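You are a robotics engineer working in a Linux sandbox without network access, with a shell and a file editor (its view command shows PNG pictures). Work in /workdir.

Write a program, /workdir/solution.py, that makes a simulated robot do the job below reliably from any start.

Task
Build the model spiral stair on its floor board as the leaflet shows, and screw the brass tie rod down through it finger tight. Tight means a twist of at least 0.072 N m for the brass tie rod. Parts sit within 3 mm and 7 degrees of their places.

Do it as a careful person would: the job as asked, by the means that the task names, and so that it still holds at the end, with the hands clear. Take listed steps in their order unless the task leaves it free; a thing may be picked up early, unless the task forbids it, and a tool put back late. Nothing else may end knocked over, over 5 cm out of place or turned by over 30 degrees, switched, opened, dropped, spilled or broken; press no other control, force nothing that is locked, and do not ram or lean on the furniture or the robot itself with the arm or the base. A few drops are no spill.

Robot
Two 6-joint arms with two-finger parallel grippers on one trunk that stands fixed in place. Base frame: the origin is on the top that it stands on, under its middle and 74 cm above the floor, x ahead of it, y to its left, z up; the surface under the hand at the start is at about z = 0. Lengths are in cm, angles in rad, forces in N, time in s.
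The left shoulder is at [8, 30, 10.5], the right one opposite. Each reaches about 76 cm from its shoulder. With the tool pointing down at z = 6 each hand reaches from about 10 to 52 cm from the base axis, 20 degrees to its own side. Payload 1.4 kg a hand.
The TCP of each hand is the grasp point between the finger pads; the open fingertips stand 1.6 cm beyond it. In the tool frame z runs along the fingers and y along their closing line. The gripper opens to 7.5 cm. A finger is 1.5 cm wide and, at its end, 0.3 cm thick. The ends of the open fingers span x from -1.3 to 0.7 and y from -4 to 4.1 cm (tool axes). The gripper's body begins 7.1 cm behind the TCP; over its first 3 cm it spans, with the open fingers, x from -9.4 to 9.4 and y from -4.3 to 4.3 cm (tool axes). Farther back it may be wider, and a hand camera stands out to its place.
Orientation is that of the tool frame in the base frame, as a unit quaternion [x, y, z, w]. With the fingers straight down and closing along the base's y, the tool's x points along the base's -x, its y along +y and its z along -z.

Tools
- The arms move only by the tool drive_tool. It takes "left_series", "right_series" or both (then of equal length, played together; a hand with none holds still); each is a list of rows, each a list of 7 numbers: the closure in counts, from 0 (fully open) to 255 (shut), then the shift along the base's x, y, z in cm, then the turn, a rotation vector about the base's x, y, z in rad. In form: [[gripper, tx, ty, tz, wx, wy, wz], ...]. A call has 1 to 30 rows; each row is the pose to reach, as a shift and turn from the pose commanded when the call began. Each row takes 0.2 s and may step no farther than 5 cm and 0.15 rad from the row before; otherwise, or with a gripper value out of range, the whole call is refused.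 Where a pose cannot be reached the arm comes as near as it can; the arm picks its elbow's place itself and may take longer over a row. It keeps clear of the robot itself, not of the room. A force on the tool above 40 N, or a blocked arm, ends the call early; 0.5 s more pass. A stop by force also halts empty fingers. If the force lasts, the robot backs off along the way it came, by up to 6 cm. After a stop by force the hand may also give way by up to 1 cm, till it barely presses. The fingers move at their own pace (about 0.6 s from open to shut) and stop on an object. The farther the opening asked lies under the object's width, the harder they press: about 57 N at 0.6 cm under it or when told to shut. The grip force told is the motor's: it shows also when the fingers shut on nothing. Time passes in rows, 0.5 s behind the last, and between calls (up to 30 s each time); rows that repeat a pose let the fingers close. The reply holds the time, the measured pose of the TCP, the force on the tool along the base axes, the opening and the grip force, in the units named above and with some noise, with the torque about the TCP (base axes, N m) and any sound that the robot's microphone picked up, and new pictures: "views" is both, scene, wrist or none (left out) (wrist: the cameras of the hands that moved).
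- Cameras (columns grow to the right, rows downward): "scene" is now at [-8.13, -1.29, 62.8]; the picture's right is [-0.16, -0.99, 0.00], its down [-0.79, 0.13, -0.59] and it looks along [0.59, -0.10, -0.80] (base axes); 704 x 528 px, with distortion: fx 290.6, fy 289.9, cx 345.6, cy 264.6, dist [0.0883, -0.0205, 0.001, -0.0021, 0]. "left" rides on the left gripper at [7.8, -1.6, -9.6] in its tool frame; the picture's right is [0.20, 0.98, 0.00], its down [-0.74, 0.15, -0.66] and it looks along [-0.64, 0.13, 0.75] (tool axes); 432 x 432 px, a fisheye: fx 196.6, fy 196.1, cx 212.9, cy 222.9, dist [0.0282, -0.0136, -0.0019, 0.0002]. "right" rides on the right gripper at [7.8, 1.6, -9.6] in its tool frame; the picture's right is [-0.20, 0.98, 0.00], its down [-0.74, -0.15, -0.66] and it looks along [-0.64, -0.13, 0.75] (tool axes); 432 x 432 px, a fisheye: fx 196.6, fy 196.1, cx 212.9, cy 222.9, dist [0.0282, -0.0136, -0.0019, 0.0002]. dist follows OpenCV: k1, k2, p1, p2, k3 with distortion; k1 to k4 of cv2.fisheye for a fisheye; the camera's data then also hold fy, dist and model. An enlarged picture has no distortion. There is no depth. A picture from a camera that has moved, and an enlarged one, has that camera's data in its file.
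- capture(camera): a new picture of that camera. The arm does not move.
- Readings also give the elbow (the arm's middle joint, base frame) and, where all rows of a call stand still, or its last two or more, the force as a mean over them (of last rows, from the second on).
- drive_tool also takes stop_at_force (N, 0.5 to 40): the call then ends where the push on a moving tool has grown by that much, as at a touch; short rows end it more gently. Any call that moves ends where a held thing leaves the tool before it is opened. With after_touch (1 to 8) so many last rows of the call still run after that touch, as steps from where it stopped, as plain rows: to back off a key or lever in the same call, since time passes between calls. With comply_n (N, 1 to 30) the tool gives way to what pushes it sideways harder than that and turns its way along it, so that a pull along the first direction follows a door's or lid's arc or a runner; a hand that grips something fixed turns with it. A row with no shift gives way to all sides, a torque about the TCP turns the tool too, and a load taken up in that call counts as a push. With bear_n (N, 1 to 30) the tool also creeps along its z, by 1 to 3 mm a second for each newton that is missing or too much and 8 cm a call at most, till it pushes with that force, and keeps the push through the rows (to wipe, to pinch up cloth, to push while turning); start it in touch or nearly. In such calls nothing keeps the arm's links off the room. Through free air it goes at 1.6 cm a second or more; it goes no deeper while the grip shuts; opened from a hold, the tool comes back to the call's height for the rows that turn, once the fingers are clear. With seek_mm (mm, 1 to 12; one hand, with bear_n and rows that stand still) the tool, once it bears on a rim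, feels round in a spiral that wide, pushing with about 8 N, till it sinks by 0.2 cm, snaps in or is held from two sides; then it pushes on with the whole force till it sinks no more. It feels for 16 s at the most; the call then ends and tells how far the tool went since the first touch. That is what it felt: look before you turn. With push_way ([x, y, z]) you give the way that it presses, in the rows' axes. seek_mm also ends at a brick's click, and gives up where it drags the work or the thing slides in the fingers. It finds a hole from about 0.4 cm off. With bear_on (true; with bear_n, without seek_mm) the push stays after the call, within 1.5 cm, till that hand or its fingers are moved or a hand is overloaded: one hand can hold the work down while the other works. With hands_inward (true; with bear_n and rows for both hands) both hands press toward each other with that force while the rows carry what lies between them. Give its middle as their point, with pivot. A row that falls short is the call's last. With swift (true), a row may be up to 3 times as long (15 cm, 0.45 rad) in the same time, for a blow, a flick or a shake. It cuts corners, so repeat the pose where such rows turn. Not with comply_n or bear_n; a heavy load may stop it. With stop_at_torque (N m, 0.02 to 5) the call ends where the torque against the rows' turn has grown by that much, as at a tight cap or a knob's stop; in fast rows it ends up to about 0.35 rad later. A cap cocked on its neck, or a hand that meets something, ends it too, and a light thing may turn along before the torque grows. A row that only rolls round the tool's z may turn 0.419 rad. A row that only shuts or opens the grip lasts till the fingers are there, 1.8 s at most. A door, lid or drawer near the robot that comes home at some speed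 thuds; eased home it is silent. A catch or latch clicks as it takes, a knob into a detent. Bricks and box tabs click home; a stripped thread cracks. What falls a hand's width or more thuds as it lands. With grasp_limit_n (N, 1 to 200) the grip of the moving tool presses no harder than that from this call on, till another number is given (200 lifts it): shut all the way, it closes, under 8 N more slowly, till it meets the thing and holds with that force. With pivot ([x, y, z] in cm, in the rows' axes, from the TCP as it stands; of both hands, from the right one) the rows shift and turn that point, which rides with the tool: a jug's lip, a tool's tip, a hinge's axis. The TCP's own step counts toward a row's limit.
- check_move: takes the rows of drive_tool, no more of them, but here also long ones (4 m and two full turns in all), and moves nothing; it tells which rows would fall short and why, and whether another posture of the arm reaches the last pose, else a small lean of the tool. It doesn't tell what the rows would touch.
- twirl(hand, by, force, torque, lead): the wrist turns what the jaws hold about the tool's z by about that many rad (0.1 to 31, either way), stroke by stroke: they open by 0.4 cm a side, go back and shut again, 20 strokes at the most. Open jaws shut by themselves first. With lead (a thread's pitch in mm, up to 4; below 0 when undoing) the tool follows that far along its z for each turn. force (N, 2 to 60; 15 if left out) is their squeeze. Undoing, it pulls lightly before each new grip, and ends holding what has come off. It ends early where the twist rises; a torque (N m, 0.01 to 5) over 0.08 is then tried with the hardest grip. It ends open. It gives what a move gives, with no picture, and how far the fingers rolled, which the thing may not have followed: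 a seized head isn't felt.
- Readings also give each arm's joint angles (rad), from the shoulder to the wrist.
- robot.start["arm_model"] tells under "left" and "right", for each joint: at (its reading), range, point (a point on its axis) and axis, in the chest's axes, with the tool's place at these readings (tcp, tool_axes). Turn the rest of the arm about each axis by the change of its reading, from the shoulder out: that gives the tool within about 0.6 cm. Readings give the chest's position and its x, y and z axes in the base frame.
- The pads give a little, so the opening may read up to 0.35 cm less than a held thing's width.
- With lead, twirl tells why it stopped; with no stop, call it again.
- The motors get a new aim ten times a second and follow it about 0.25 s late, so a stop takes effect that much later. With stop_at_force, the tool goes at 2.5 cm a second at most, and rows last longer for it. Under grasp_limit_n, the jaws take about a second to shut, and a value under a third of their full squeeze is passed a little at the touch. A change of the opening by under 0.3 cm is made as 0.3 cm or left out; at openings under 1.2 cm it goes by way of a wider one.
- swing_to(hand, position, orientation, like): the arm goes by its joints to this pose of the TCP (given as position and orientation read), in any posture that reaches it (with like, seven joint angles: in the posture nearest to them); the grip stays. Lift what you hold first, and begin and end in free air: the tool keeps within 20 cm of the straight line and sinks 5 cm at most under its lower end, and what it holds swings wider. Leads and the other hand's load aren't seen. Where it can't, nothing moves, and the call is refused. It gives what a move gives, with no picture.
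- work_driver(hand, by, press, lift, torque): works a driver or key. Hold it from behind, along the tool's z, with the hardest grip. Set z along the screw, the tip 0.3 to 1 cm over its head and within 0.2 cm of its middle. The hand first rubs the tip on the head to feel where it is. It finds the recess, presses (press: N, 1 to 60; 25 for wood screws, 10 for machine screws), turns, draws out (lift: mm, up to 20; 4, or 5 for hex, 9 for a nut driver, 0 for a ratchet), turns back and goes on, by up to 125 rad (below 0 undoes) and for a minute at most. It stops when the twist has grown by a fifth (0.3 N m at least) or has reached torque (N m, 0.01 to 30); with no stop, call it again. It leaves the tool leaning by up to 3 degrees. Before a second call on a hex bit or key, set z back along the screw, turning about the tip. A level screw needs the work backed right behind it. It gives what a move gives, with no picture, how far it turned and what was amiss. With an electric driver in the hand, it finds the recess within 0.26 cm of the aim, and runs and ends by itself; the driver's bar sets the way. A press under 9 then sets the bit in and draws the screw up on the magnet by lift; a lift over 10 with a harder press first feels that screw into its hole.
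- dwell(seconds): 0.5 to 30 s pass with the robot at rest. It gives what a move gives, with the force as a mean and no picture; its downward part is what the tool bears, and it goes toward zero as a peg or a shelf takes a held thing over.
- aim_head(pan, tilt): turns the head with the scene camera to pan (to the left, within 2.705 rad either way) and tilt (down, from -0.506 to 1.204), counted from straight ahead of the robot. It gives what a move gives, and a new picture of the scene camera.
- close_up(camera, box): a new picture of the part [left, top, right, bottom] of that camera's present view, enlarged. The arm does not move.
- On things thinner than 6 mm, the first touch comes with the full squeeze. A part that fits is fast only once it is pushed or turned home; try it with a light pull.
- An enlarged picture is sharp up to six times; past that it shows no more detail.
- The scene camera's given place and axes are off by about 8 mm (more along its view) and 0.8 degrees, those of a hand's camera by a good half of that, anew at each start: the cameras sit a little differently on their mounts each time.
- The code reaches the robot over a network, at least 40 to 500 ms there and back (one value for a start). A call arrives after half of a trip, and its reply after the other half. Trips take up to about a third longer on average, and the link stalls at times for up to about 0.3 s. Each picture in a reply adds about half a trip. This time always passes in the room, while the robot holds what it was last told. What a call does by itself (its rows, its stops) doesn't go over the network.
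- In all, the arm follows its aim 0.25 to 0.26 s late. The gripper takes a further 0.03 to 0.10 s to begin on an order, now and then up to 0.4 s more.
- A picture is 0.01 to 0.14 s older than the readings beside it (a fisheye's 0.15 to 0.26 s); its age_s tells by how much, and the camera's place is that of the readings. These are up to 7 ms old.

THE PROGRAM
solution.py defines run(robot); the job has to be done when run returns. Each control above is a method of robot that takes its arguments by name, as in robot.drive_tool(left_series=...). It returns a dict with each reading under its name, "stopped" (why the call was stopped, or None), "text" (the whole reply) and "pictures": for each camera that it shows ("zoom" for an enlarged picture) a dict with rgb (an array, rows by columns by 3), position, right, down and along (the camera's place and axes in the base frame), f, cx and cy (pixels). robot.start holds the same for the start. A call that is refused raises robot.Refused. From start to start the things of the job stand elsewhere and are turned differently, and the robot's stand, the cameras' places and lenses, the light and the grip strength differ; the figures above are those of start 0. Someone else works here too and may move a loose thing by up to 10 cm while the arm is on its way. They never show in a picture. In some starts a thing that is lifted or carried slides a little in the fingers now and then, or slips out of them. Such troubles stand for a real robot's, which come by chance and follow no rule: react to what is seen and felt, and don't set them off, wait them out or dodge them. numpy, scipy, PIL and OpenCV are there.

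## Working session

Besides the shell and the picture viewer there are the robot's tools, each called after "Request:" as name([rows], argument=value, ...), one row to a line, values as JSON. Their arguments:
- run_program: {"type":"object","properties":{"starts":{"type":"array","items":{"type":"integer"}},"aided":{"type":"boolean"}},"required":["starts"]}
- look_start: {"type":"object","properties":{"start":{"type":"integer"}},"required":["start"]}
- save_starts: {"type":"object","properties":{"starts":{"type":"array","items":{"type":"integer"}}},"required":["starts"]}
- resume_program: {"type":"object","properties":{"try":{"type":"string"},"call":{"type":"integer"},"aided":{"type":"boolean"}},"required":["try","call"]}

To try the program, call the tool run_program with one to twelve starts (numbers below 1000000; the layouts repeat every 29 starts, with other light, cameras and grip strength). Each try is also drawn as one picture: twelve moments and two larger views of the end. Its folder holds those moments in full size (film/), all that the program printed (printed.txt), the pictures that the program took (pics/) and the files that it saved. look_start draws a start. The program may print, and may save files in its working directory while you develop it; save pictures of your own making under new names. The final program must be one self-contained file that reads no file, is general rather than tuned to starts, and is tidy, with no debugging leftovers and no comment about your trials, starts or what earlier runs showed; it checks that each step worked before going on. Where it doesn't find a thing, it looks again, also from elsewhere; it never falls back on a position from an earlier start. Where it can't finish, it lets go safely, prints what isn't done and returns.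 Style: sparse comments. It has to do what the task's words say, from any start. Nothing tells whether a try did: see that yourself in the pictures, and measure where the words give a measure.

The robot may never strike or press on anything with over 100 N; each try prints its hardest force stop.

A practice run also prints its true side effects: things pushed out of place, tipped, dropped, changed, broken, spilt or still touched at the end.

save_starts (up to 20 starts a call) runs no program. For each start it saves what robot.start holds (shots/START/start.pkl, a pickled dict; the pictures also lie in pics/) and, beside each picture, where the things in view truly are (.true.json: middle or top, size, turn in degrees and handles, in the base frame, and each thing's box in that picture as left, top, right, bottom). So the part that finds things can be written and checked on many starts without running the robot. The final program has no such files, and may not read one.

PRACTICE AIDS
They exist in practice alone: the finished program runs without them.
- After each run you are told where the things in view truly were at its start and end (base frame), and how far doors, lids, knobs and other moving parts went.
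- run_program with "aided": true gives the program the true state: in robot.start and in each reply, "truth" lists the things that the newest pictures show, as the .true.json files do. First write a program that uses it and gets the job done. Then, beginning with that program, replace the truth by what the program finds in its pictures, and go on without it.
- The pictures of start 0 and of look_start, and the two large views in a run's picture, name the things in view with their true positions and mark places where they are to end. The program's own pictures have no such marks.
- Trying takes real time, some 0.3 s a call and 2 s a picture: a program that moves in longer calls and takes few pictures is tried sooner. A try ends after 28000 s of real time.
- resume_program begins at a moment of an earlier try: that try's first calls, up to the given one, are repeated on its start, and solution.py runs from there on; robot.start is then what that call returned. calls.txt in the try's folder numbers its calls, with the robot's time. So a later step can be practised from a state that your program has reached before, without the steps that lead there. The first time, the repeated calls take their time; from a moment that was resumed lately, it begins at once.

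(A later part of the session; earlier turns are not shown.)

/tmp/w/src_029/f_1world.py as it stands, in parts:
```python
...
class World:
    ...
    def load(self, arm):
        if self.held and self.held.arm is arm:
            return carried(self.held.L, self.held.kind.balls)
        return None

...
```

```bash
cd /workdir; cat src/f_1world.py; cat src/z_dbg.py src/x_full.py; cat dev/an28.py
```

```text
# ---------------------------------------------------------------- what stands where

HUB_BOX = block([-1.3, 2.5], [-1.3, 1.3], [0, RISE + SPIGOT])


class Thing:
    def __init__(self, kind, T, quality=0.0):
        self.kind, self.T, self.quality = kind, T, quality
        self.failures = 0

    @property
    def body(self):
        return self.kind.solids, self.T

    @property
    def balls(self):
        return carried(self.T, self.kind.balls)

    def distance(self, other):
        return np.linalg.norm(self.T[:2, 3] - other.T[:2, 3])


class Hold:
    """A thing in a hand, with its pose L in the tool's frame."""

    def __init__(self, arm, thing, L):
        self.arm, self.thing, self.kind, self.L = arm, thing, thing.kind, L
        self.failures = 0


def detect(kinds, view, hiding, low, high, most=7, guesses=()):
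    """Things of these kinds that the view shows between two corners of the table, the surest first."""
    maps, found = evidence(view, hiding), []
    for kind in kinds:
        for score, T in search(kind.pattern, view, maps, low, high, most=most) + [(0.55, T) for T in guesses]:
            if score > 0.4:
                T, share, agree = fit(kind.solids, T, [view], hiding, 1.0 if kind.name == BOARD.name else 0.5,
                                      sigma=(1, 1, 0.5, 0.03, 0.03, 0.2))
                DBG.say('   detect', kind.name, score, show(T), share, agree, level=2)  #D
                if share > 0.6 and agree > 30 and share + score > 1.25:
                    found.append(Thing(kind, T, share + score))
    found.sort(key=lambda f: -f.quality)
    return [f for i, f in enumerate(found) if all(f.distance(g) > 2.2 for g in found[:i])]


def kind_at(level):
    return TREAD if level < TREADS else LANDING


def fit_rod(L, views, others, reach, **options):
    """Fits the rod from several places along its own axis, where its long edges give no hold."""
    fits = []
    for slide in np.linspace(-reach, reach, 1 + 2 * int(reach / 0.25)) if reach >= 0.25 else [0]:
        T = fit(ROD.solids, L @ pose(None, slide * UP), views, others, min(reach, 0.6), **options)[0]
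        fits.append(fit(ROD.solids, T, views, others, 0.15, **options))
    return max(fits, key=lambda f: f[2])


class World:
    """The board, the stack on it (in the board's frame), the loose parts and the rod."""
    LOW, HIGH = np.array([0, -50]), np.array([54, 52])
    CELLS = np.array([[x, y, 0.5] for x in range(4, 54, 2) for y in range(-48, 52, 2)])

    def __init__(self, link):
        self.link = link
        self.arms = [Arm(link, side) for side in ('left', 'right')]
        self.board = self.rod = self.stand = self.leaflet = self.held = self.whole = None
        self.stack, self.parts = [], []
        self.back = 44.0
        self.unseen = np.ones(len(self.CELLS))
        self.scene_fix = np.eye(4)

    def stacked(self, levels=None):
        """The parts on the board; with levels, as they will stand when there are so many."""
        poses = self.stack if levels is None else [seat(k) for k in range(levels)]
        return [Thing(kind_at(k), self.board.T @ T) for k, T in enumerate(poses)]

    def stair_model(self):
        return BOARD.solids + [s for k, T in enumerate(self.stack) for s in placed(kind_at(k).solids, T)]

    def stair(self, view):
        """The board with its stack as one thing to search this view for."""
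        kind = copy.copy(BOARD)
        kind.solids = self.stair_model()
        if self.stack:
            kind.pattern = seen_pattern(kind.solids, apply(inv(self.board.T), view.eye))
        return kind

    def fixed(self, levels=None):
        return [t for t in (self.board, self.rod, self.stand) if t] + (self.stacked(levels) if self.board else [])

    def things(self, skip=None):
        return [t for t in self.fixed() + self.parts if t is not skip]

    def missing(self, kind):
        return (TREADS if kind is TREAD else 1) - sum(t.kind is kind for t in self.things() + [self.held] if t)

    def load(self, arm):
        if self.held and self.held.arm is arm:
            return carried(self.held.L, self.held.kind.balls)
        return None

    def room(self, arm, things):
        """What this arm has to keep clear of, with the other one parked."""
        balls = [strung([0, 0, 3], [0, 0, 55], 3.3), np.c_[ring(3, 1.5, 10), np.full(10, 2)]]
        bases = np.array([a.chain.base for a in self.arms])
        for base in bases:
            balls.append(strung(base + UP, base + 10.8 * UP, 5.2))
            balls += [strung(base + [x, -8.3, z], base + [x, 8.3, z], r) for x, z, r in ((-2, 0, 1.9), (2, 0, 1.9), (0, 2.7, 2.9))]
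        other = self.arms[arm is self.arms[0]]
        T, joints = other.chain.links(other.parked)
        line = np.vstack([joints, apply(T, [[-4.4, 0, -7], [0, 0, -1]])])
        balls += [strung(a, b, 6.0) for a, b in zip(line, line[1:])] + [strung(*apply(T, [[0, 0, -12], [8, 0, -10]]), 3)]
        self.back = max([self.back] + [max(t.balls[:, 0].max() + 0.8, t.T[0, 3] + 5) for t in self.things()])
        return Room(np.vstack([t.balls for t in things + [self.leaflet] if t] + [np.zeros((0, 4))]), np.vstack(balls), self.back, bases)

    def arm_bodies(self):
        bodies = []
        for arm in self.arms:
            T, joints = arm.links(arm.joints)
            line = np.vstack([arm.chain.base, joints, apply(T, [[-4.4, 0, -9]])])
            bodies += [([Solid(tube(a, b, 4.2), HAND) for a, b in zip(line, line[1:])], np.eye(4)), (arm.body()[0], T)]
        if self.held:
            bodies.append((self.held.kind.solids, self.held.arm.tool @ self.held.L))
        return bodies

    def scene(self, points=None):
        """A picture of the scene camera; with points, an enlarged one that takes them in."""
        box = None
        if points is not None:
            uv, size = self.whole.project(points), np.array([self.whole.w, self.whole.h])
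            half = size * np.clip((np.ptp(uv, axis=0) / size).max(), 1 / 6, 1) / 2
            middle = np.clip((uv.min(0) + uv.max(0)) / 2, half, size - half)
            box = np.r_[middle - half, middle + half]
        return self.link.picture('scene', box).moved(self.scene_fix)

    def pick_out(self, kind, hiding):
        """One large thing anywhere on the table, from the scene camera."""
        for score, guess in search(kind.pattern, self.whole, evidence(self.whole, hiding), self.LOW, self.HIGH, cell=0.4, most=3):
            close = self.scene(apply(guess, block([-11, 11], [-11, 11], [0, 14])))
            for found in detect([kind], close, hiding, guess[:2, 3] - 3, guess[:2, 3] + 3, 1):
                DBG.say(kind.name, show(found.T), found.quality)  #D
                DBG.draw('find', [close], [(kind.solids, found.T)])  #D
                return found.T
        return None

    def find_board(self):
        self.whole = self.scene()
        T = self.pick_out(self.stair(self.whole), self.arm_bodies())
        if T is None and self.stack:
            T = self.pick_out(BOARD, self.arm_bodies())
        if T is not None:
            self.board = Thing(BOARD, upright(T))
            self.scene_fix, self.whole = raised(self.scene_fix, -T[2, 3]), self.whole.moved(pose(None, -T[2, 3] * UP))
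        return T is not None

    def board_in_place(self):
        view = self.scene(apply(self.board.T, block([-10, 10], [-10, 10], [0, 8])))
        T, share, agree = fit(self.stair_model(), self.board.T, [view], self.arm_bodies(), 0.5)
        DBG.say('board in place', between(self.board.T, T) * U, share, agree)  #D
        return share > 0.5 and agree > 60 and np.linalg.norm(between(self.board.T, T) * [1, 1, 0, 0, 0, 15]) < 0.8

    def find_stack(self):
        """Looks which part is the topmost: the one that was to come next, the last one or the one before."""
        hiding, known = self.arm_bodies(), self.stack
        for level in range(min(len(known), TREADS), max(len(known) - 3, -1), -1):
            self.stack = known[:level]
            solids, place = kind_at(level).solids, self.board.T @ (known + [seat(level)])[level]
            view = self.scene(apply(place, block([-7, 7], [-7, 7], [-2, 6])))
            others = hiding + [(self.stair_model(), self.board.T)]
            T, share, agree = fit(solids, place, [view], others, 0.4, sigma=(1, 1, 1e-3, 0.003, 0.003, 0.1))
            miss = between(self.board.T @ seat(level), T)
            DBG.say('stack level', level, miss * U, share, agree)  #D
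            DBG.draw('level', [view], [(solids, T)], others)  #D
            if share > 0.6 and agree > 60 and np.linalg.norm(miss[:3]) < 0.3 and np.abs(miss[3:]).max() < 0.12:
                self.stack = [seat(k) @ pose(rz(miss[5] * (k + 1) / (level + 1))) for k in range(level + 1)]
                return True
        self.stack = known if len(known) > 1 else []
        return not self.stack

    def watch(self, guess, reach=0.5, box=HUB_BOX):
        """The scene camera's picture of the column's top and the landing's pose in it; None if it isn't seen."""
        view, hiding = self.scene(apply(guess, box)), self.arm_bodies()
        below = inv(self.stack[-1])
        model = LANDING.solids + [s for T in self.stack[-3:-1] for s in placed(TREAD.solids, below @ T)]
        T = fit(model, guess, [view], hiding, reach, sigma=(1, 1, 0.01, 0.05, 0.05, 0.05))[0]
        T, share, agree = fit(model, T, [view], hiding, 0.15, sigma=(1, 1, 0.01, 0.05, 0.05, 0.05))
        DBG.say('   watch', show(T), share, agree)  #D
        DBG.draw('watch', [view], [(model, T)], hiding)  #D
        return (view, T) if share > 0.6 and agree > 150 else None

    def rod_in_column(self, lowest, highest):
        """The height of the rod's tip, if it stands in the column between these."""
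        seen = self.watch(self.board.T @ self.stack[-1], 0.8, block([-2, 2], [-2, 2], [-2, highest + 3]))
        if seen is None:
            return None
        view, B = seen[0], seen[1] @ inv(self.stack[-1])
        hiding = self.arm_bodies() + [(self.stair_model(), B)]
        T, share, agree = fit_rod(B @ pose(None, (lowest + highest) / 2 * UP), [view], hiding, (highest - lowest) / 2,
                                  sigma=(0.05, 0.05, 1, 1e-3, 1e-3, 1e-3))
        DBG.say('rod in column', show(inv(B) @ T), share, agree)  #D
        DBG.draw('column', [view], [(ROD.solids, T)], hiding)  #D
        return (inv(B) @ T)[2, 3] if share > 0.5 and agree > 20 else None

    def find_rod(self):
        known, self.rod = self.threaded and self.rod.T[2, 3], None
        hiding = self.arm_bodies() + [(self.stair_model(), self.board.T)]
        if len(self.stack) > TREADS:
            height = self.rod_in_column(ROD_REST - 0.5, ROD_REST + 1) or known
            if height:
                self.rod = Thing(ROD, pose(None, self.board.T[:3, 3] + height * UP))
                return
        T = self.pick_out(RACK, hiding)
        if T is not None:
            self.rod, self.stand = Thing(ROD, upright(T, ROD_FOOT)), Thing(STAND, upright(T))

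    @property
    def threaded(self):
        return self.rod is not None and self.rod.distance(self.board) < 2 and len(self.stack) > TREADS

    def find_leaflet(self):
        maps = evidence(self.whole, self.arm_bodies() + [self.board.body])
        score, T = search(LEAFLET.pattern, self.whole, maps, (self.board.T[0, 3] + 9, -40), (66, 40), cell=0.5, turns=180, most=1)[0]
        DBG.say('leaflet', score, show(T))  #D
        if score > 0.5 and abs(heading(T)) < 0.6:
            self.leaflet, self.back = Thing(LEAFLET, T), max(self.back, T[0, 3] - 0.5)

    def find_parts(self):
        """Forgets the loose parts and finds them anew in enlarged pictures of the scene camera."""
        hiding = self.arm_bodies() + [t.body for t in self.fixed()]
        kinds = [TREAD, LANDING] if len(self.stack) < TREADS else [LANDING]
        found = []
        xs, ys = np.linspace(self.LOW[0], self.HIGH[0], 3), np.linspace(self.LOW[1], self.HIGH[1], 4)
        for (x0, x1), (y0, y1) in itertools.product(zip(xs, xs[1:]), zip(ys, ys[1:])):
            view = self.scene(block([x0 - 3, x1 + 3], [y0 - 3, y1 + 3], [0, 7]))
            found += detect(kinds, view, hiding, (x0 - 1, y0 - 1), (x1 + 1, y1 + 1))
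        self.parts = []
        for f in sorted(found, key=lambda f: -f.quality):
            if all(f.distance(p) > 2.2 for p in self.parts) and self.missing(f.kind) > 0:
                self.parts.append(Thing(f.kind, upright(f.T), f.quality))
        self.unseen = np.exp(-np.square(np.linalg.norm(self.CELLS - self.board.T[:3, 3], axis=1) / 30))
        self.unseen *= np.abs(apply(inv(self.board.T), self.CELLS)).max(1) > 9.5
        self.unseen *= 1 - 0.97 * self.shown(self.whole, hiding, self.CELLS)

    @staticmethod
    def shown(view, hiding, cells):
        """How well, from 0 to 1, the view would show a part at each of these places."""
        points = (cells[:, None] + np.vstack([np.zeros(3), ring(2.5, 0, 5)])).reshape(-1, 3)
        rays = points - view.eye
        free = view.inside(view.project(points), 6) & (rays @ view.T[:3, 2] > 0)
        free[free] = cast(hiding, view.eye, unit(rays[free]))[0] > np.linalg.norm(rays[free], axis=1) - 0.3
        sharp = np.clip((40 - np.linalg.norm(cells - view.eye, axis=1)) / 12, 0, 1) if view.fisheye else 1
        return free.reshape(len(cells), -1).mean(1) ** 3 * sharp

    def glance(self, arm, centre, span=14, target=None):
        """Looks at the table with a hand camera; corrects the arm by the parts known, and the parts by the picture."""
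        local = arm.look()
        tool = arm.tool
        hiding = [(arm.body()[0], tool)] + [t.body for t in self.fixed()]
        found = detect([TREAD, LANDING], local.moved(tool), hiding, centre - span, centre + span)
        pairs = [(p, f, p.T[:2, 3] - f.T[:2, 3]) for f in found for p in self.parts
                 if f.kind is p.kind and abs(wrap(heading(f.T) - heading(p.T))) < 0.17 and f.distance(p) < 3.2]
        if pairs:
            p, f, _ = max(pairs, key=lambda a: sum(np.linalg.norm(a[2] - b[2]) < 1.2 for b in pairs)
                          + 0.5 * (a[0] is target) - 0.01 * np.linalg.norm(a[1].T[:3, 3] - tool[:3, 3]))
            DBG.say('glance innovation', between(f.T, p.T) * U, len(found), len(pairs))  #D
            arm.anchor(inv(tool) @ f.T, p.T)
        view, seen = local.moved(arm.tool), []
        for f in found:
            T = arm.tool @ inv(tool) @ f.T
            T[:3, 3] = view.eye + (T[:3, 3] - view.eye) * view.eye[2] / (view.eye[2] - T[2, 3])
            f.T = upright(T)
            same = [p for p in self.parts if p not in seen and p.distance(f) < 2.5]
            if not same and self.missing(f.kind) <= 0:
                same = [p for p in self.parts if p not in seen and p.kind is f.kind and p.distance(f) < 14
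                        and all(p.distance(g) > 2.5 for g in found)]
            if same:
                part = min(same, key=f.distance)
                sure = f.quality > 1.5 and (part.distance(f) > 3 or np.linalg.norm(f.T[:3, 3] - view.eye) < 24)
                if (sure or part is target) and (part.kind is f.kind or f.quality > part.quality):
                    if part.distance(f) > 0.8:  #D
                        DBG.say('part moved', show(part.T), show(f.T))  #D
                    part.kind, part.T = f.kind, f.T
                    seen.append(part)
            elif self.missing(f.kind) > 0 and f.quality > 1.4:
                DBG.say('new part', f.kind.name, show(f.T), f.quality)  #D
                self.parts.append(f)
                seen.append(f)
        DBG.draw('glance', [view], [p.body for p in seen], [(arm.body()[0], arm.tool)])  #D
        near = np.abs(self.CELLS[:, :2] - centre).max(1) < span
        self.unseen[near] *= 1 - 0.9 * self.shown(view, hiding, self.CELLS[near])
        return seen
import pickle, time, os
np.set_printoptions(precision=2, suppress=True, linewidth=220)
class Dbg:
    def __init__(self):
        self.log = []; self.n = 0; self.k = 0; self.t = 0; self.level = 2; self.data = []; self.truth = None; self.quiet = False; self.out = None; self.setbacks = []; self.patience = 99
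    def call(self, name, args, reply):
        self.n += 1; self.t = reply.get('t', self.t)
        if reply.get('truth'): self.truth = reply['truth']
        self.log.append((name, args, {k: v for k, v in reply.items() if k not in ('pictures', 'truth')}))
        if reply.get('stopped'): self.say('STOPPED', reply['stopped'])
        txt = reply.get('text', '')
        for line in txt.split('\n'):
            if any(w in line.lower() for w in ('sound', 'heard', 'thud', 'click', 'crack', 'short', 'slip', 'slid')) and name != 'check_move': self.say('TEXT', line[:200])
    def say(self, *a, level=1):
        if level <= self.level:
            if self.out is None: self.out = open('log.txt', 'w', buffering=1)
            print(f'[{self.n} {self.t:.0f}s]', *[round(float(x), 3) if isinstance(x, (float, np.floating)) else x for x in a], file=self.out)
    def draw(self, tag, views, bodies, hidden=()):
        if self.quiet: return
        ims = []
        for view in views:
            k = 1.5 if view.w < 500 else 1
            im = cv2.resize(np.clip(np.ascontiguousarray(view.rgb[:, :, ::-1]) * 1.15, 0, 255).astype(np.uint8), None, fx=k, fy=k, interpolation=cv2.INTER_CUBIC)
            for i, (S, T) in enumerate(bodies):
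                c = contour(S, T, view, [b for j, b in enumerate(bodies) if j != i] + list(hidden), 5.0)
                if not c: continue
                uv = view.project(apply(T, c['local']))
                off, st = find_edges(view, uv, c['normal'], c['step'], 3)
                for u, o, s in zip(uv, off, st):
                    cv2.circle(im, tuple(np.round(((u + 0.5) * k - 0.5) * 16).astype(int)), 16, (0, 255, 0) if abs(o) < 1.3 and s > 7 else (255, 0, 255), -1, cv2.LINE_AA, 4)
            ims.append(im)
        H = max(i.shape[0] for i in ims)
        cv2.imwrite(f'd{self.n:04d}_{tag}.jpg', np.hstack([np.pad(i, ((0, H - i.shape[0]), (0, 0), (0, 0))) for i in ims]), [cv2.IMWRITE_JPEG_QUALITY, 88])
    def keep(self, tag, views, **info):
        vs = []
        for v in views:
            v = copy.copy(v); v.rgb = cv2.imencode('.png', np.clip(v.rgb, 0, 255).round().astype(np.uint8))[1]; vs.append(v.__dict__)
        self.data.append((tag, self.n, vs, info))
    def anchor(self, arm, q, true):
        import sys
        self.data.append(('anchor', self.n, [], dict(side=arm.side, q=q, true=true, by=sys._getframe(2).f_code.co_name, miss=between(arm.links(q)[0], true))))
    def true(self, name):
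        return [v for t in self.truth or [] if t['name'] == name for v in (*np.round(t.get('centre'), 2).tolist(), t.get('yaw'))]
    def where(self):
        import traceback, sys
        return ' < '.join(f'{f.name}:{f.lineno}' for f in traceback.extract_tb(sys.exc_info()[2])[::-1])
    def check(self, b):
        if not b.world.held: save_state(b, f'{self.n:04d}')
    def setback(self, b, trouble):
        self.setbacks.append(trouble[:50]); save_state(b, f'{self.n:04d}')
        if len(self.setbacks) >= self.patience: raise KeyboardInterrupt
    def save(self):
        pickle.dump((self.log, self.data), open('data.pkl', 'wb'))
DBG = Dbg()
def show(T): return np.r_[T[:3, 3], np.degrees([heading(T), math.atan2(T[0, 2], T[2, 2]), math.atan2(T[1, 2], T[2, 2])])]
U = np.array([10, 10, 10, 57.3, 57.3, 57.3])
class Resumed:
    def __init__(self, robot, start):
        self.r = robot
        first = pickle.load(open(f'/workdir/shots/{start}/start.pkl', 'rb'))
        self.start = {**first, **robot.start, 'pictures': first['pictures']}
    def __getattr__(self, name): return getattr(self.r, name)
def save_state(b, tag):
    w = b.world
    th = lambda t: t and (t.kind.name, t.T)
    arms = [{k: ({**v.__dict__, 'rgb': None} if k == 'camera' and v else v) for k, v in a.__dict__.items() if k not in ('link', 'chain')} for a in b.arms]
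    pickle.dump(dict(arms=arms, things={k: th(getattr(w, k)) for k in ('board', 'rod', 'stand', 'leaflet')}, parts=[th(p) for p in w.parts], held=w.held and (w.held.arm.side, th(w.held.thing), w.held.L), whole=w.whole and {**w.whole.__dict__, 'rgb': None}, rest={k: getattr(w, k) for k in ('stack', 'back', 'unseen', 'scene_fix')}), open(f'state_{tag}.pkl', 'wb'))
    DBG.say('STATE', tag, level=2)
def load_state(b, path):
    d = pickle.load(open(path, 'rb')); w = b.world
    kinds = {k.name: k for k in (TREAD, LANDING, BOARD, ROD, STAND, LEAFLET)}
    for a, s in zip(b.arms, d['arms']):
        a.__dict__.update(s); v = View.__new__(View); v.__dict__.update(s['camera']); a.camera = v
    for k, t in d['things'].items(): setattr(w, k, t and Thing(kinds[t[0]], t[1]))
    w.parts = [Thing(kinds[t[0]], t[1]) for t in d['parts']]
    w.__dict__.update(d['rest'])
    if d.get('held'):
        side, t, L = d['held']; w.held = Hold(b.arms[side == 'right'], Thing(kinds[t[0]], t[1]), L)
    if d.get('whole'):
        w.whole = View.__new__(View); w.whole.__dict__.update(d['whole'])
def guarded(robot, action, b=None):
    t0 = time.time()
    b = b or Builder(robot)
    try:
        action(b)
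    except BaseException as e:
        import traceback
        DBG.say(traceback.format_exc()); print('ERR', repr(e))
    finally:
        DBG.save()
        print('real', round(time.time() - t0), 'cpu', round(time.process_time()), 'stack', len(b.world.stack), 'tight', b.tight, DBG.setbacks)
def run(robot):
    DBG.patience = 6
    def action(b):
        print(b.work()); b.withdraw()
    guarded(robot, action)
exec(open('/workdir/dev/lib.py').read())
class Fake:
    Refused=RuntimeError
    def __init__(s,n): s.start=pickle.load(open(f'/workdir/shots/{n}/start.pkl','rb'))
def builder(run,state,n):
    b=Builder(Fake(n)); load_state(b,f'/workdir/runs/{run}/state_{state}.pkl'); return b
```

```bash
cd /workdir; grep -nE "SETBACK|BARRED|CHOSE|SEATED|check|plan|restage|TEXT|STOPPED" runs/029_start37/log.txt | cut -c1-260 | tail -90
```

```text
243:[170 201s] check right hand would fall short: row 12, 13, 14, 15 (row 12: the arm would meet the robot's body; short by 1.1 cm and 0.0 rad; no clear posture reaches the last pos
244:[170 201s] BARRED check:831 < go:1411 < move:1422 < pick:1613 < step:1820 < advance:2218 < work:2255
246:[170 201s] plan [(3, 6, 16.6), (4, 2, 5.8), (5, 4, 3.7), (6, 5, 4.8), (7, 3, 4.4), (8, 1, 5.5), (9, 0, 4.9)]
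247:[170 201s] CHOSE right tread [ 13.9  -23.86   0.   -34.13   0.     0.  ] grasp yaw 156.0 tilt 0.0 False
249:[171 201s] check right hand would fall short: row 11, 12, 13, 14, 15 (row 11: the arm would meet the robot's body; short by 1.0 cm and 0.0 rad; no clear posture reaches the last
250:[171 201s] BARRED check:831 < go:1411 < move:1422 < pick:1613 < step:1820 < advance:2218 < work:2255
252:[171 201s] plan [(3, 5, 4.4), (4, 2, 5.8), (5, 4, 3.7), (6, 6, 17.1), (7, 3, 4.4), (8, 1, 5.5), (9, 0, 4.9)]
253:[171 201s] CHOSE right tread [ 19.53  10.02   0.   -37.52   0.     0.  ] grasp yaw 156.0 tilt 0.28 False
287:[204 242s] SEATED 3 -0.185
289:[205 245s] plan [(4, 2, 5.8), (5, 4, 3.7), (6, 5, 17.1), (7, 3, 4.4), (8, 1, 5.5), (9, 0, 4.9)]
290:[205 245s] CHOSE right tread [  47.95   -7.32    0.   -118.51    0.      0.  ] grasp yaw 168.0 tilt 0.42 False
329:[237 281s] SEATED 4 0.192
331:[238 284s] plan [(5, 3, 4.3), (6, 4, 17.1), (7, 2, 4.4), (8, 1, 5.5), (9, 0, 4.9)]
332:[238 284s] CHOSE right tread [ 36.35 -22.84   0.   -90.14   0.     0.  ] grasp yaw 168.0 tilt 0.28 False
399:[289 336s] SEATED 5 0.39
401:[290 339s] plan [(6, 3, 17.1), (7, 2, 4.4), (8, 1, 5.5), (9, 0, 4.9)]
402:[290 339s] CHOSE left tread [ 13.9  -23.86   0.   -34.13   0.     0.  ] grasp yaw -12.0 tilt 0.56 False
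405:[294 348s] check left hand would fall short: row 9, 10, 11, 12, 13, 14, 15 (row 9: the arm would meet the other arm; short by 0.4 cm and 0.017 rad; no clear posture reaches the 
406:[294 348s] BARRED check:831 < go:1411 < move:1422 < pick:1613 < step:1820 < advance:2218 < work:2255
408:[294 348s] plan [(6, 3, 17.4), (7, 2, 4.4), (8, 1, 5.5), (9, 0, 4.9)]
409:[294 348s] CHOSE left tread [ 13.9  -23.86   0.   -34.13   0.     0.  ] grasp yaw -24.0 tilt 0.56 False
411:[295 348s] check left hand would fall short: row 10, 11, 12, 13, 14, 15 (row 10: the arm would meet the other arm; short by 1.8 cm and 0.017 rad; no clear posture reaches the la
412:[295 348s] BARRED check:831 < go:1411 < move:1422 < pick:1613 < step:1820 < advance:2218 < work:2255
414:[295 348s] plan [(6, 3, 20.3), (7, 2, 4.4), (8, 1, 5.5), (9, 0, 4.9)]
415:[295 348s] CHOSE right tread [ 13.9  -23.86   0.   -34.13   0.     0.  ] grasp yaw 24.0 tilt 0.14 False
417:[296 348s] check right hand would fall short: row 7, 8, 9, 10 (row 7: the arm would meet the robot's body; short by 1.4 cm and 0.0 rad; no clear posture reaches the last pose fr
418:[296 348s] BARRED check:831 < go:1411 < move:1422 < pick:1613 < step:1820 < advance:2218 < work:2255
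420:[296 348s] plan [(6, 2, 4.3), (7, 1, 5.4), (8, 3, 30.0), (9, 0, 4.9)]
421:[296 348s] CHOSE right tread [ 43.05 -21.18   0.   -63.9    0.     0.  ] grasp yaw 72.0 tilt 0.42 False
467:[335 393s] SEATED 6 -0.148
469:[336 396s] plan [(7, 1, 5.4), (8, 2, 30.0), (9, 0, 4.9)]
470:[336 396s] CHOSE left tread [37.42  7.15  0.   78.63  0.    0.  ] grasp yaw -84.0 tilt 0.42 False
499:[371 440s] SEATED 7 0.463
501:[372 443s] plan [(8, 1, 30.0), (9, 0, 4.9)]
503:[376 452s] restage tread [ 13.9  -23.86   0.   -34.13   0.     0.  ] 11.226 [  21.75  -40.72    0.   -104.05    0.      0.  ] 151
504:[376 452s] CHOSE right tread [ 13.9  -23.86   0.   -34.13   0.     0.  ] grasp yaw 132.0 tilt 0.14 [  21.75  -40.72    0.   -104.05    0.      0.  ]
506:[377 452s] check right hand would fall short: row 9, 10 (row 9: the arm would meet the robot's body; short by 1.0 cm and 0.0 rad; no clear posture reaches the last pose from her
507:[377 452s] BARRED check:831 < go:1411 < move:1422 < pick:1613 < step:1820 < advance:2218 < work:2255
509:[377 452s] plan [(8, 1, 30.0), (9, 0, 4.9)]
510:[378 452s] restage tread [ 13.9  -23.86   0.   -34.13   0.     0.  ] 11.694 [ 39.54 -33.74   0.   -41.46   0.     0.  ] 151
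511:[378 452s] CHOSE right tread [ 13.9  -23.86   0.   -34.13   0.     0.  ] grasp yaw 144.0 tilt 0.14 [ 39.54 -33.74   0.   -41.46   0.     0.  ]
513:[379 452s] check right hand would fall short: row 7, 8, 9, 10 (row 7: the arm would meet the robot's body; short by 0.7 cm and 0.0 rad; no clear posture reaches the last pose fr
514:[379 452s] BARRED check:831 < go:1411 < move:1422 < pick:1613 < step:1820 < advance:2218 < work:2255
516:[379 452s] plan [(8, 1, 30.0), (9, 0, 4.9)]
517:[380 452s] restage tread [ 13.9  -23.86   0.   -34.13   0.     0.  ] 12.037 [ 38.87 -35.66   0.   -89.17   0.     0.  ] 151
518:[380 452s] CHOSE right tread [ 13.9  -23.86   0.   -34.13   0.     0.  ] grasp yaw 156.0 tilt 0.14 [ 38.87 -35.66   0.   -89.17   0.     0.  ]
520:[381 452s] check right hand would fall short: row 7, 8, 9, 10 (row 7: the arm would meet the robot's body; short by 1.6 cm and 0.0 rad; no clear posture reaches the last pose fr
521:[381 452s] BARRED check:831 < go:1411 < move:1422 < pick:1613 < step:1820 < advance:2218 < work:2255
523:[381 452s] plan [(8, 1, 30.0), (9, 0, 4.9)]
524:[382 452s] restage tread [ 13.9  -23.86   0.   -34.13   0.     0.  ] 12.418 [  37.34  -31.02    0.   -100.74    0.      0.  ] 151
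525:[382 452s] CHOSE right tread [ 13.9  -23.86   0.   -34.13   0.     0.  ] grasp yaw 144.0 tilt 0.0 [  37.34  -31.02    0.   -100.74    0.      0.  ]
527:[383 452s] check right hand would fall short: row 6, 7, 8, 9, 10 (row 6: the arm would meet the robot's body; short by 0.6 cm and 0.0 rad; no clear posture reaches the last pose
528:[383 452s] BARRED check:831 < go:1411 < move:1422 < pick:1613 < step:1820 < advance:2218 < work:2255
530:[383 452s] plan [(8, 1, 30.0), (9, 0, 4.9)]
531:[384 452s] restage tread [ 13.9  -23.86   0.   -34.13   0.     0.  ] 12.645 [ 40.02 -31.64   0.   -85.26   0.     0.  ] 151
532:[384 452s] CHOSE right tread [ 13.9  -23.86   0.   -34.13   0.     0.  ] grasp yaw 168.0 tilt 0.14 [ 40.02 -31.64   0.   -85.26   0.     0.  ]
534:[387 504s] TEXT right hand out of reach, approached as far as the arm can: row 5 (row 5: the arm would meet the robot's body; short by 0.4 cm and 0.052 rad)
541:[390 505s] check right hand would fall short: row 2, 3, 4, 5 (row 2: the arm would meet the robot's body; short by 1.6 cm and 0.0 rad; no clear posture reaches the last pose fro
542:[390 505s] BARRED check:831 < pick:1621 < step:1820 < advance:2218 < work:2255
544:[390 505s] plan [(8, 1, 30.0), (9, 0, 4.9)]
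546:[394 515s] restage tread [ 13.9  -23.86   0.   -34.13   0.     0.  ] 12.028 [ 39.72 -28.52   0.   -96.2    0.     0.  ] 151
547:[394 515s] CHOSE right tread [ 13.9  -23.86   0.   -34.13   0.     0.  ] grasp yaw 156.0 tilt 0.14 [ 39.72 -28.52   0.   -96.2    0.     0.  ]
549:[395 515s] check right hand would fall short: row 6, 7, 8, 9, 10 (row 6: the arm would meet the robot's body; short by 1.4 cm and 0.0 rad; no clear posture reaches the last pose
550:[395 515s] BARRED check:831 < go:1411 < move:1422 < pick:1613 < step:1820 < advance:2218 < work:2255
552:[395 515s] plan [(8, 1, 30.0), (9, 0, 4.9)]
553:[396 515s] restage tread [ 13.9  -23.86   0.   -34.13   0.     0.  ] 12.608 [  39.15  -35.83    0.   -111.39    0.      0.  ] 151
554:[396 515s] CHOSE right tread [ 13.9  -23.86   0.   -34.13   0.     0.  ] grasp yaw 168.0 tilt 0.0 [  39.15  -35.83    0.   -111.39    0.      0.  ]
556:[399 540s] TEXT right hand out of reach, approached as far as the arm can: row 4 (row 4: the arm would meet the robot's body; short by 0.6 cm and 0.07 rad)
564:[402 540s] check right hand would fall short: row 2, 3, 4, 5 (row 2: the arm would meet the robot's body; short by 1.6 cm and 0.017 rad; no clear posture reaches the last pose f
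565:[402 540s] BARRED check:831 < pick:1621 < step:1820 < advance:2218 < work:2255
567:[402 540s] plan [(8, 1, 90.0), (9, 0, 4.9)]
569:[406 550s] restage tread [ 13.9  -23.86   0.   -34.13   0.     0.  ] inf None 501
570:[406 550s] SETBACK the tread is out of reach choose:1576 < step:1818 < advance:2218 < work:2255
592:[417 550s] plan [(8, 1, 30.0), (9, 0, 4.9)]
593:[418 550s] restage tread [ 13.92 -23.88   0.   -34.11   0.     0.  ] 12.775 [ 41.99 -34.3    0.   -86.1    0.     0.  ] 151
594:[418 550s] CHOSE right tread [ 13.92 -23.88   0.   -34.11   0.     0.  ] grasp yaw 120.0 tilt 0.0 [ 41.99 -34.3    0.   -86.1    0.     0.  ]
596:[419 550s] check right hand would fall short: row 12, 13, 14, 15 (row 12: the arm would meet the robot's body; short by 0.5 cm and 0.0 rad; no clear posture reaches the last pos
597:[419 550s] BARRED check:831 < go:1411 < move:1422 < pick:1613 < step:1820 < advance:2218 < work:2255
599:[419 550s] plan [(8, 1, 90.0), (9, 0, 4.9)]
600:[420 550s] restage tread [ 13.92 -23.88   0.   -34.11   0.     0.  ] inf None 501
601:[420 550s] SETBACK the tread is out of reach choose:1576 < step:1818 < advance:2218 < work:2255
623:[431 550s] plan [(8, 1, 90.0), (9, 0, 4.9)]
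624:[432 550s] restage tread [ 13.91 -23.87   0.   -34.12   0.     0.  ] inf None 501
625:[432 550s] SETBACK the tread is out of reach choose:1576 < step:1818 < advance:2218 < work:2255
646:[443 550s] plan [(8, 1, 90.0), (9, 0, 4.9)]
647:[444 550s] restage tread [ 13.91 -23.87   0.   -34.12   0.     0.  ] inf None 501
648:[444 550s] SETBACK the tread is out of reach choose:1576 < step:1818 < advance:2218 < work:2255
670:[455 550s] plan [(8, 1, 90.0), (9, 0, 4.9)]
671:[456 550s] restage tread [ 13.91 -23.88   0.   -34.12   0.     0.  ] inf None 501
672:[456 550s] SETBACK the tread is out of reach choose:1576 < step:1818 < advance:2218 < work:2255
```

```bash
cd /workdir; ls runs/029_start37 | head -20; ls runs/029_start37/pics | tail -8; grep -nE "SETBACK|BARRED|CHOSE|check |restage|TEXT|STOPPED" runs/029_start8/log.txt | cut -c1-220 | head -60; sed -n 236,244p runs/029_start37/log.txt | cut -c1-200
```

```text
calls.txt
d0015_find.jpg
d0016_level.jpg
d0017_find.jpg
d0026_stair.jpg
d0029_glance.jpg
d0033_near.jpg
d0043_held.jpg
d0047_stair.jpg
d0052_find.jpg
d0053_level.jpg
d0054_find.jpg
d0062_held.jpg
d0066_sight.jpg
d0074_sight.jpg
d0081_sight.jpg
d0084_sight.jpg
d0089_glance.jpg
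d0093_near.jpg
d0099_held.jpg
494_zoom.json
494_zoom.png
495_zoom.json
495_zoom.png
496_zoom.json
496_zoom.png
497_scene.json
497_scene.png
46:[23 18s] CHOSE left tread [ 43.86  17.69   0.   139.5    0.     0.  ] grasp yaw 180.0 tilt 0.42 False
100:[71 88s] CHOSE left tread [ 49.59  -0.21   0.   146.69   0.     0.  ] grasp yaw 168.0 tilt 0.42 False
132:[101 126s] CHOSE right tread [ 13.58 -24.36   0.   -34.47   0.     0.  ] grasp yaw 132.0 tilt 0.0 False
141:[107 140s] check right hand would fall short: row 8, 9, 10 (row 8: the arm would meet the robot's body; short by 0.9 cm and 0.0 rad; no clear posture reaches the last pose from 
142:[107 140s] BARRED check:831 < go:1411 < move:1422 < pick:1613 < step:1820 < advance:2218 < work:2255
145:[107 140s] CHOSE right tread [ 13.58 -24.36   0.   -34.47   0.     0.  ] grasp yaw 156.0 tilt 0.14 False
147:[108 140s] check right hand would fall short: row 7, 8, 9, 10 (row 7: the arm would meet the robot's body; short by 1.0 cm and 0.0 rad; no clear posture reaches the last pose fr
148:[108 140s] BARRED check:831 < go:1411 < move:1422 < pick:1613 < step:1820 < advance:2218 < work:2255
151:[108 140s] CHOSE right tread [ 13.58 -24.36   0.   -34.47   0.     0.  ] grasp yaw 144.0 tilt 0.14 False
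153:[109 140s] check right hand would fall short: row 7, 8, 9, 10 (row 7: the arm would meet the robot's body; short by 1.8 cm and 0.0 rad; no clear posture reaches the last pose fr
154:[109 140s] BARRED check:831 < go:1411 < move:1422 < pick:1613 < step:1820 < advance:2218 < work:2255
157:[109 140s] CHOSE right tread [  47.75   -7.95    0.   -117.72    0.      0.  ] grasp yaw -168.0 tilt 0.42 False
208:[147 190s] CHOSE right tread [ 13.58 -24.36   0.   -34.47   0.     0.  ] grasp yaw 144.0 tilt 0.28 False
210:[148 190s] check right hand would fall short: row 11, 12, 13, 14, 15 (row 11: the arm would meet the robot's body; short by 1.3 cm and 0.0 rad; no clear posture reaches the last
211:[148 190s] BARRED check:831 < go:1411 < move:1422 < pick:1613 < step:1820 < advance:2218 < work:2255
214:[148 190s] CHOSE right tread [ 13.58 -24.36   0.   -34.47   0.     0.  ] grasp yaw 168.0 tilt 0.14 False
216:[149 190s] check right hand would fall short: row 12, 13, 14, 15 (row 12: the arm would meet the robot's body; short by 1.1 cm and 0.0 rad; no clear posture reaches the last pos
217:[149 190s] BARRED check:831 < go:1411 < move:1422 < pick:1613 < step:1820 < advance:2218 < work:2255
220:[149 190s] CHOSE right tread [ 13.58 -24.36   0.   -34.47   0.     0.  ] grasp yaw 144.0 tilt 0.0 False
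222:[150 190s] check right hand would fall short: row 12, 13, 14, 15 (row 12: the arm would meet the robot's body; short by 0.7 cm and 0.0 rad; no clear posture reaches the last pos
223:[150 190s] BARRED check:831 < go:1411 < move:1422 < pick:1613 < step:1820 < advance:2218 < work:2255
226:[150 190s] CHOSE right tread [ 13.58 -24.36   0.   -34.47   0.     0.  ] grasp yaw 156.0 tilt 0.0 False
228:[151 190s] check right hand would fall short: row 12, 13, 14, 15 (row 12: the arm would meet the robot's body; short by 0.7 cm and 0.0 rad; no clear posture reaches the last pos
229:[151 190s] BARRED check:831 < go:1411 < move:1422 < pick:1613 < step:1820 < advance:2218 < work:2255
232:[151 190s] CHOSE right tread [ 13.58 -24.36   0.   -34.47   0.     0.  ] grasp yaw 168.0 tilt 0.0 False
234:[152 190s] check right hand would fall short: row 12, 13, 14, 15 (row 12: the arm would meet the robot's body; short by 0.5 cm and 0.0 rad; no clear posture reaches the last pos
235:[152 190s] BARRED check:831 < go:1411 < move:1422 < pick:1613 < step:1820 < advance:2218 < work:2255
238:[152 190s] CHOSE right tread [ 13.58 -24.36   0.   -34.47   0.     0.  ] grasp yaw 132.0 tilt 0.14 False
240:[153 190s] check right hand would fall short: row 12, 13, 14, 15 (row 12: the arm would meet the robot's body; short by 1.5 cm and 0.0 rad; no clear posture reaches the last pos
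241:[153 190s] BARRED check:831 < go:1411 < move:1422 < pick:1613 < step:1820 < advance:2218 < work:2255
244:[153 190s] CHOSE right tread [ 13.58 -24.36   0.   -34.47   0.     0.  ] grasp yaw 120.0 tilt 0.14 False
246:[154 190s] check right hand would fall short: row 12, 13, 14, 15 (row 12: the arm would meet the robot's body; short by 0.7 cm and 0.0 rad; no clear posture reaches the last pos
247:[154 190s] BARRED check:831 < go:1411 < move:1422 < pick:1613 < step:1820 < advance:2218 < work:2255
250:[154 190s] CHOSE right tread [ 19.37   9.45   0.   -37.65   0.     0.  ] grasp yaw 156.0 tilt 0.28 False
282:[185 244s] CHOSE right tread [ 35.94 -23.38   0.   -90.46   0.     0.  ] grasp yaw 180.0 tilt 0.42 False
315:[214 279s] CHOSE right tread [ 42.64 -21.72   0.   -64.21   0.     0.  ] grasp yaw 156.0 tilt 0.42 False
354:[251 324s] CHOSE left tread [37.18  6.44  0.   78.87  0.    0.  ] grasp yaw -60.0 tilt 0.56 False
388:[287 376s] CHOSE left tread [ 16.58  18.68   0.   100.84   0.     0.  ] grasp yaw -84.0 tilt 0.42 False
425:[323 425s] CHOSE right tread [ 13.58 -24.36   0.   -34.47   0.     0.  ] grasp yaw -0.0 tilt 0.28 False
428:[327 433s] check right hand would fall short: row 6, 7, 8, 9, 10 (row 6: the arm would meet the robot's body; short by 1.5 cm and 0.0 rad; no clear posture reaches the last pose
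429:[327 433s] BARRED check:831 < go:1411 < move:1422 < pick:1613 < step:1820 < advance:2218 < work:2255
432:[327 433s] CHOSE left tread [ 13.58 -24.36   0.   -34.47   0.     0.  ] grasp yaw -84.0 tilt 0.56 False
442:[336 450s] TEXT left hand out of reach, approached as far as the arm can: row 5 (row 5: the arm would meet the robot's body; short by 0.3 cm and 0.0 rad)
472:[362 482s] CHOSE right landing [ 25.33 -34.71   0.    36.1    0.     0.  ] grasp yaw -12.0 tilt 0.42 False
482:[368 495s] CHOSE right landing [ 27.82 -41.63   0.    54.71   0.     0.  ] grasp yaw -36.0 tilt 0.42 False
688:[645 1011s] STOPPED stopped in row 18 (right hand): the torque grew by the amount asked; the commanded pose is now the measured one
692:[652 1022s] STOPPED stopped in row 4 (right hand): the torque grew by the amount asked; the commanded pose is now the measured one
[168 199s]    top [ 0.2   0.1   0.02 -0.39  0.01 -0.  ]
[168 199s] sight: part in seat [ 0.02 -0.21 -0.08  0.2  -0.32 -0.25] 0.917 0.956 innov [-0.03  0.28 -0.17  0.02 -0.14 -0.03] F [-0.1  0.  -0.1]
[168 199s] SEATED 2 0.203
[169 201s] STATE 0169
[169 201s] plan [(3, 6, 15.8), (4, 2, 5.8), (5, 4, 3.7), (6, 5, 4.8), (7, 3, 4.4), (8, 1, 5.5), (9, 0, 4.9)]
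[169 201s] CHOSE right tread [ 13.9  -23.86   0.   -34.13   0.     0.  ] grasp yaw 132.0 tilt 0.0 False
[169 201s] route right 2 [[23.0, -21.0, 16.0], [14.0, -24.0, 10.0]]
[170 201s] check right hand would fall short: row 12, 13, 14, 15 (row 12: the arm would meet the robot's body; short by 1.1 cm and 0.0 rad; no clear posture reaches the last pos
[170 201s] BARRED check:831 < go:1411 < move:1422 < pick:1613 < step:1820 < advance:2218 < work:2255
```

```bash
cd /workdir; cat src/c_models.py src/a_geom.py; python3 - <<'E'
import pickle
s=pickle.load(open('/workdir/shots/8/start.pkl','rb'))
print(s['arm_model']['right'])
E
```

```text
# ---------------------------------------------------------------- the parts and the gripper

STEP_TURN, RISE, SPIGOT = math.radians(30), 1.49, 0.6
FIRST_TURN, FLOOR_Z, PEDESTAL_Z = math.radians(150), 2.0, 3.19
TREADS, HUB = 9, 1.507
TOP = PEDESTAL_Z + (TREADS + 1) * RISE
ROD_SHAFT, ROD_FOOT, ROD_REST, STAND_Z = 15.8, 0.6, 2.75, 5.4


def capped(top, side):
    return lambda n: top if n[2] > 0.3 else side


def bore(z):
    return Solid(turned([(0.222, z - 0.01), (0.222, z + 0.003)], 20), BORE)


def spigot(z, turn):
    profile = [(0.503, z), (0.503, z + SPIGOT - 0.125), (0.396, z + SPIGOT)]
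    return [Solid(turned(profile, 4, turn + np.pi / 4), capped(STEEL, SHINY)), bore(z + SPIGOT)]


def hub(z0, z1, paint=BLACK):
    return Solid(turned([(0.993, z0), (0.993, z1 - 0.055), (0.946, z1)]), paint)


def plate(a0, a1):
    arc = np.linspace(a0, a1, 2 + int((a1 - a0) / 0.1))
    return [Solid([polar(r, a, z) for z in heights for r, angles in ((5.61, arc), (0.62, (a0, a1))) for a in angles], paint)
            for heights, paint in (((0.12, 0.34), capped(WOOD, EDGE)), ((0, 0.12), BLACK))]


def railing(posts, angles, heights):
    line = [polar(6.0, a, z) for a, z in zip(angles, heights)]
    solids = [Solid(tube(a, b, 0.139, 20), WOOD) for a, b in zip(line, line[1:])]
    for a in posts:
        solids.append(Solid(tube(polar(6.0, a, 0.3), polar(6.0, a, np.interp(a, angles, heights)), 0.094, 20), BLACK))
        solids.append(Solid(block([5.5, 6.12], [-0.13, 0.13], [0, 0.3]) @ rz(a).T, BLACK, outline=False))
    return solids


def tread_model():
    angles = np.linspace(-0.236, 0.236, 5)
    return ([hub(0, HUB)] + spigot(HUB, STEP_TURN) + plate(-STEP_TURN / 2, STEP_TURN / 2)
            + railing([0], angles, 5.785 + RISE * angles / STEP_TURN))


def landing_model():
    angles = np.r_[np.linspace(-0.236, 0.264, 5), np.linspace(0.39, 1.01, 6)]
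    return ([hub(0, HUB, capped(SLATE, BLACK)), bore(HUB)] + plate(-STEP_TURN / 2, 2 * STEP_TURN)
            + railing([0, 0.436, 0.873], angles, np.minimum(5.785 + RISE * angles / STEP_TURN, 6.55)))


def board_model():
    mat = block([3.4, 6.77], [-1.08, 1.08], [FLOOR_Z, FLOOR_Z + 0.05]) @ rz(math.radians(115.4)).T
    return [Solid(block([-9, 9], [-8.98, 8.93], [0, FLOOR_Z]), capped(FLOOR, PLINTH)),
            Solid(block([7.97, 9], [-9, 8.97], [FLOOR_Z, 6.27]), WALL),
            Solid(block([-2.03, 7.97], [-9, -7.95], [FLOOR_Z, 6.27]), WALL),
            Solid(mat, RED),
            Solid(turned([(1.285, FLOOR_Z), (1.285, FLOOR_Z + 0.22), (0.95, FLOOR_Z + 0.25)]), BLACK),
            hub(FLOOR_Z, PEDESTAL_Z + 0.015)] + spigot(PEDESTAL_Z + 0.015, FIRST_TURN)


@functools.lru_cache(None)
def gripper_model(gap):
    tip = [[0.4, -0.038, 1.6], [0.4, 0.259, 1.6], [-0.894, -0.072, 1.312], [-0.894, 0.078, 1.312]]
    middle = [[0.409, 0.093, -0.951], [0.409, 0.746, -0.951], [-2.955, 0.075, -0.951], [-2.955, 0.375, -0.951]]
    root = [[0.45, 0.29, -4.8], [0.444, 2.405, -4.8], [-6.46, 0.326, -4.8], [-6.46, 2.2, -4.8]]
    carrier = block([-8.5, 0.7], [0.1, 2.5], [-7, -4.6])
    solids = [Solid((np.array(points) + [0, gap / 2, 0]) * [1, side, 1], HAND, outline)
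              for side in (-1, 1) for points, outline in ((tip + middle, True), (middle + root, True), (carrier, False))]
    return solids + [Solid(block([-9.4, 0.9], [-4.5, 4.5], [-10, -6.3]), HAND, outline=False)]


def rod_model():
    shaft = [(0.19, 0.25 - ROD_SHAFT), (0.19, 0)]
    knob = [(0.74, 0), (0.8, 0.07), (0.8, 1.12), (0.28, 1.29)]
    finial = [(0.28, 1.29), (0.44, 1.58), (0.44, 1.86), (0.07, 2.2)]
    point = Solid(turned([(0.07, 0), (0.18, 0.25)], 24), BLACK, outline=False)
    return [Solid(turned(profile, 24) + ROD_SHAFT * UP, BRASS) for profile in (shaft, knob, finial)] + [point]


def stand_model():
    return [Solid(block([-2, 2], [-2, 2], [0.5, STAND_Z]), BLOCK), Solid(block([-2.9, 2.9], [-2.9, 2.9], [0, 0.5]), BLOCK)]


def seat(level):
    """Where the part of this level belongs, in the board's frame."""
    return pose(rz(FIRST_TURN + level * STEP_TURN), [0, 0, PEDESTAL_Z + level * RISE])


def dots(solids, cell):
    """Balls, as rows of place and radius, that cover the solids' surfaces."""
    points = []
    for s in solids:
        corners = s.points[ConvexHull(s.points).simplices]
        n = int(2 * s.radius / cell * 2) + 2
        mix = np.array([[i, j, n - i - j] for i in range(n + 1) for j in range(n + 1 - i)]) / n
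        points.append((mix @ corners).reshape(-1, 3))
    points = np.vstack(points)
    points = points[points[:, 2] > 0.01]
    _, group = np.unique(np.floor(points / cell + 0.5), axis=0, return_inverse=True)
    count = np.bincount(group.ravel())
    return np.c_[np.stack([np.bincount(group.ravel(), c) / count for c in points.T], 1), np.full(len(count), 0.35 * cell)]


def carried(T, balls):
    return np.c_[apply(T, balls[:, :3]), balls[:, 3]]


def placed(solids, T):
    """The solids moved by T, to be joined to others as one model."""
    copies = [copy.copy(s) for s in solids]
    for s in copies:
        s.points, s.centre, s.normals = apply(T, s.points), apply(T, s.centre), s.normals @ T[:3, :3].T
        s.offsets = s.offsets + s.normals @ T[:3, 3]
    return copies
"""Builds the model spiral stair on its floor board and screws the tie rod down finger tight."""
import contextlib
import copy
import functools
import itertools
import math

import cv2
import numpy as np
from scipy.optimize import linear_sum_assignment
from scipy.sparse.csgraph import dijkstra
from scipy.spatial import ConvexHull
from scipy.spatial.distance import cdist
from scipy.spatial.transform import Rotation

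UP = np.array([0, 0, 1.0])


class Halted(Exception):
    """A step did not go as planned."""


class Barred(Halted):
    """A move can't be made; nothing has moved, and it is to be planned anew."""


# ---------------------------------------------------------------- poses

def unit(v):
    return v / np.linalg.norm(v, axis=-1, keepdims=True)


def wrap(a):
    return (a + np.pi) % (2 * np.pi) - np.pi


def rot(v):
    return cv2.Rodrigues(np.array(v, float))[0]


def rotvec(R):
    return Rotation.from_matrix(R).as_rotvec()


def about(axis, angle):
    """Turns about a coordinate axis, for one angle or an array of them."""
    c, s = np.cos(angle), np.sin(angle)
    i, j = (axis + 1) % 3, (axis + 2) % 3
    R = np.zeros(np.shape(angle) + (3, 3))
    R[..., axis, axis], R[..., i, i], R[..., j, j], R[..., i, j], R[..., j, i] = 1, c, c, -s, s
    return R


def rz(angle):
    return about(2, angle)


def onto(a, b):
    """The least turn that takes direction a to direction b."""
    axis = np.cross(unit(a), unit(b))
    size = np.linalg.norm(axis)
    return rot(axis / max(size, 1e-12) * math.atan2(size, unit(a) @ unit(b)))


def ortho(R):
    u, _, vt = np.linalg.svd(R)
    return u @ vt


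def pose(R=None, p=None):
    T = np.eye(4)
    if R is not None:
        T[:3, :3] = R
    if p is not None:
        T[:3, 3] = p
    return T


def inv(T):
    return pose(T[:3, :3].T, -T[:3, :3].T @ T[:3, 3])


def apply(T, points):
    return np.asarray(points, float) @ T[:3, :3].T + T[:3, 3]


def nudge(T, d):
    return pose(rot(d[3:]) @ T[:3, :3], T[:3, 3] + d[:3])


def raised(T, height):
    return pose(T[:3, :3], T[:3, 3] + height * UP)


def between(A, B):
    """Shift and turn that take pose A to pose B."""
    return np.r_[B[:3, 3] - A[:3, 3], rotvec(B[:3, :3] @ A[:3, :3].T)]


def heading(T):
    return math.atan2(T[1, 0] - T[0, 1], T[0, 0] + T[1, 1])


def upright(T, z=0.0):
    return pose(rz(heading(T)), [T[0, 3], T[1, 3], z])


def tool_axes(yaw, tilt):
    """Fingers down and closing level, their tips swung out by tilt towards yaw."""
    return rz(yaw) @ about(1, -np.asarray(tilt)) @ np.diag([-1, 1, -1.0])
{'at': [0.0089, 0.45291, 0.0, 1.28718, 1.42384, 1.55771, 0.01833], 'range': [[-2.58309, 3.01942], [-1.53589, 2.05949], [0.0, 0.0], [0.03491, 3.05433], [-1.53589, 1.53589], [0.03491, 3.10669], [-2.05949, 2.05949]], 'point': [[6.0, -30.0, -4.09], [8.0, -29.98, 0.0], [8.0, -29.98, 0.0], [19.55, -29.88, 23.74], [44.71, -29.65, 25.53], [48.49, -29.62, 18.05], [44.47, -29.61, 14.61]], 'axis': [[0.0, 0.0, 1.0], [-0.0089, 1.0, 0.0], [0.0, 0.0, 0.0], [-0.0089, 1.0, 0.0], [-0.0089, 1.0, 0.0], [-0.9997, -0.0089, 0.0222], [-0.0223, 0.0129, -0.9997]], 'slides': [False, False, False, False, False, False, False], 'tcp': [39.78, -29.4, 1.61], 'tool_axes': [[-0.9997, 0.0094, 0.0224], [0.0096, 0.9999, 0.0127], [-0.0223, 0.0129, -0.9997]]}
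```

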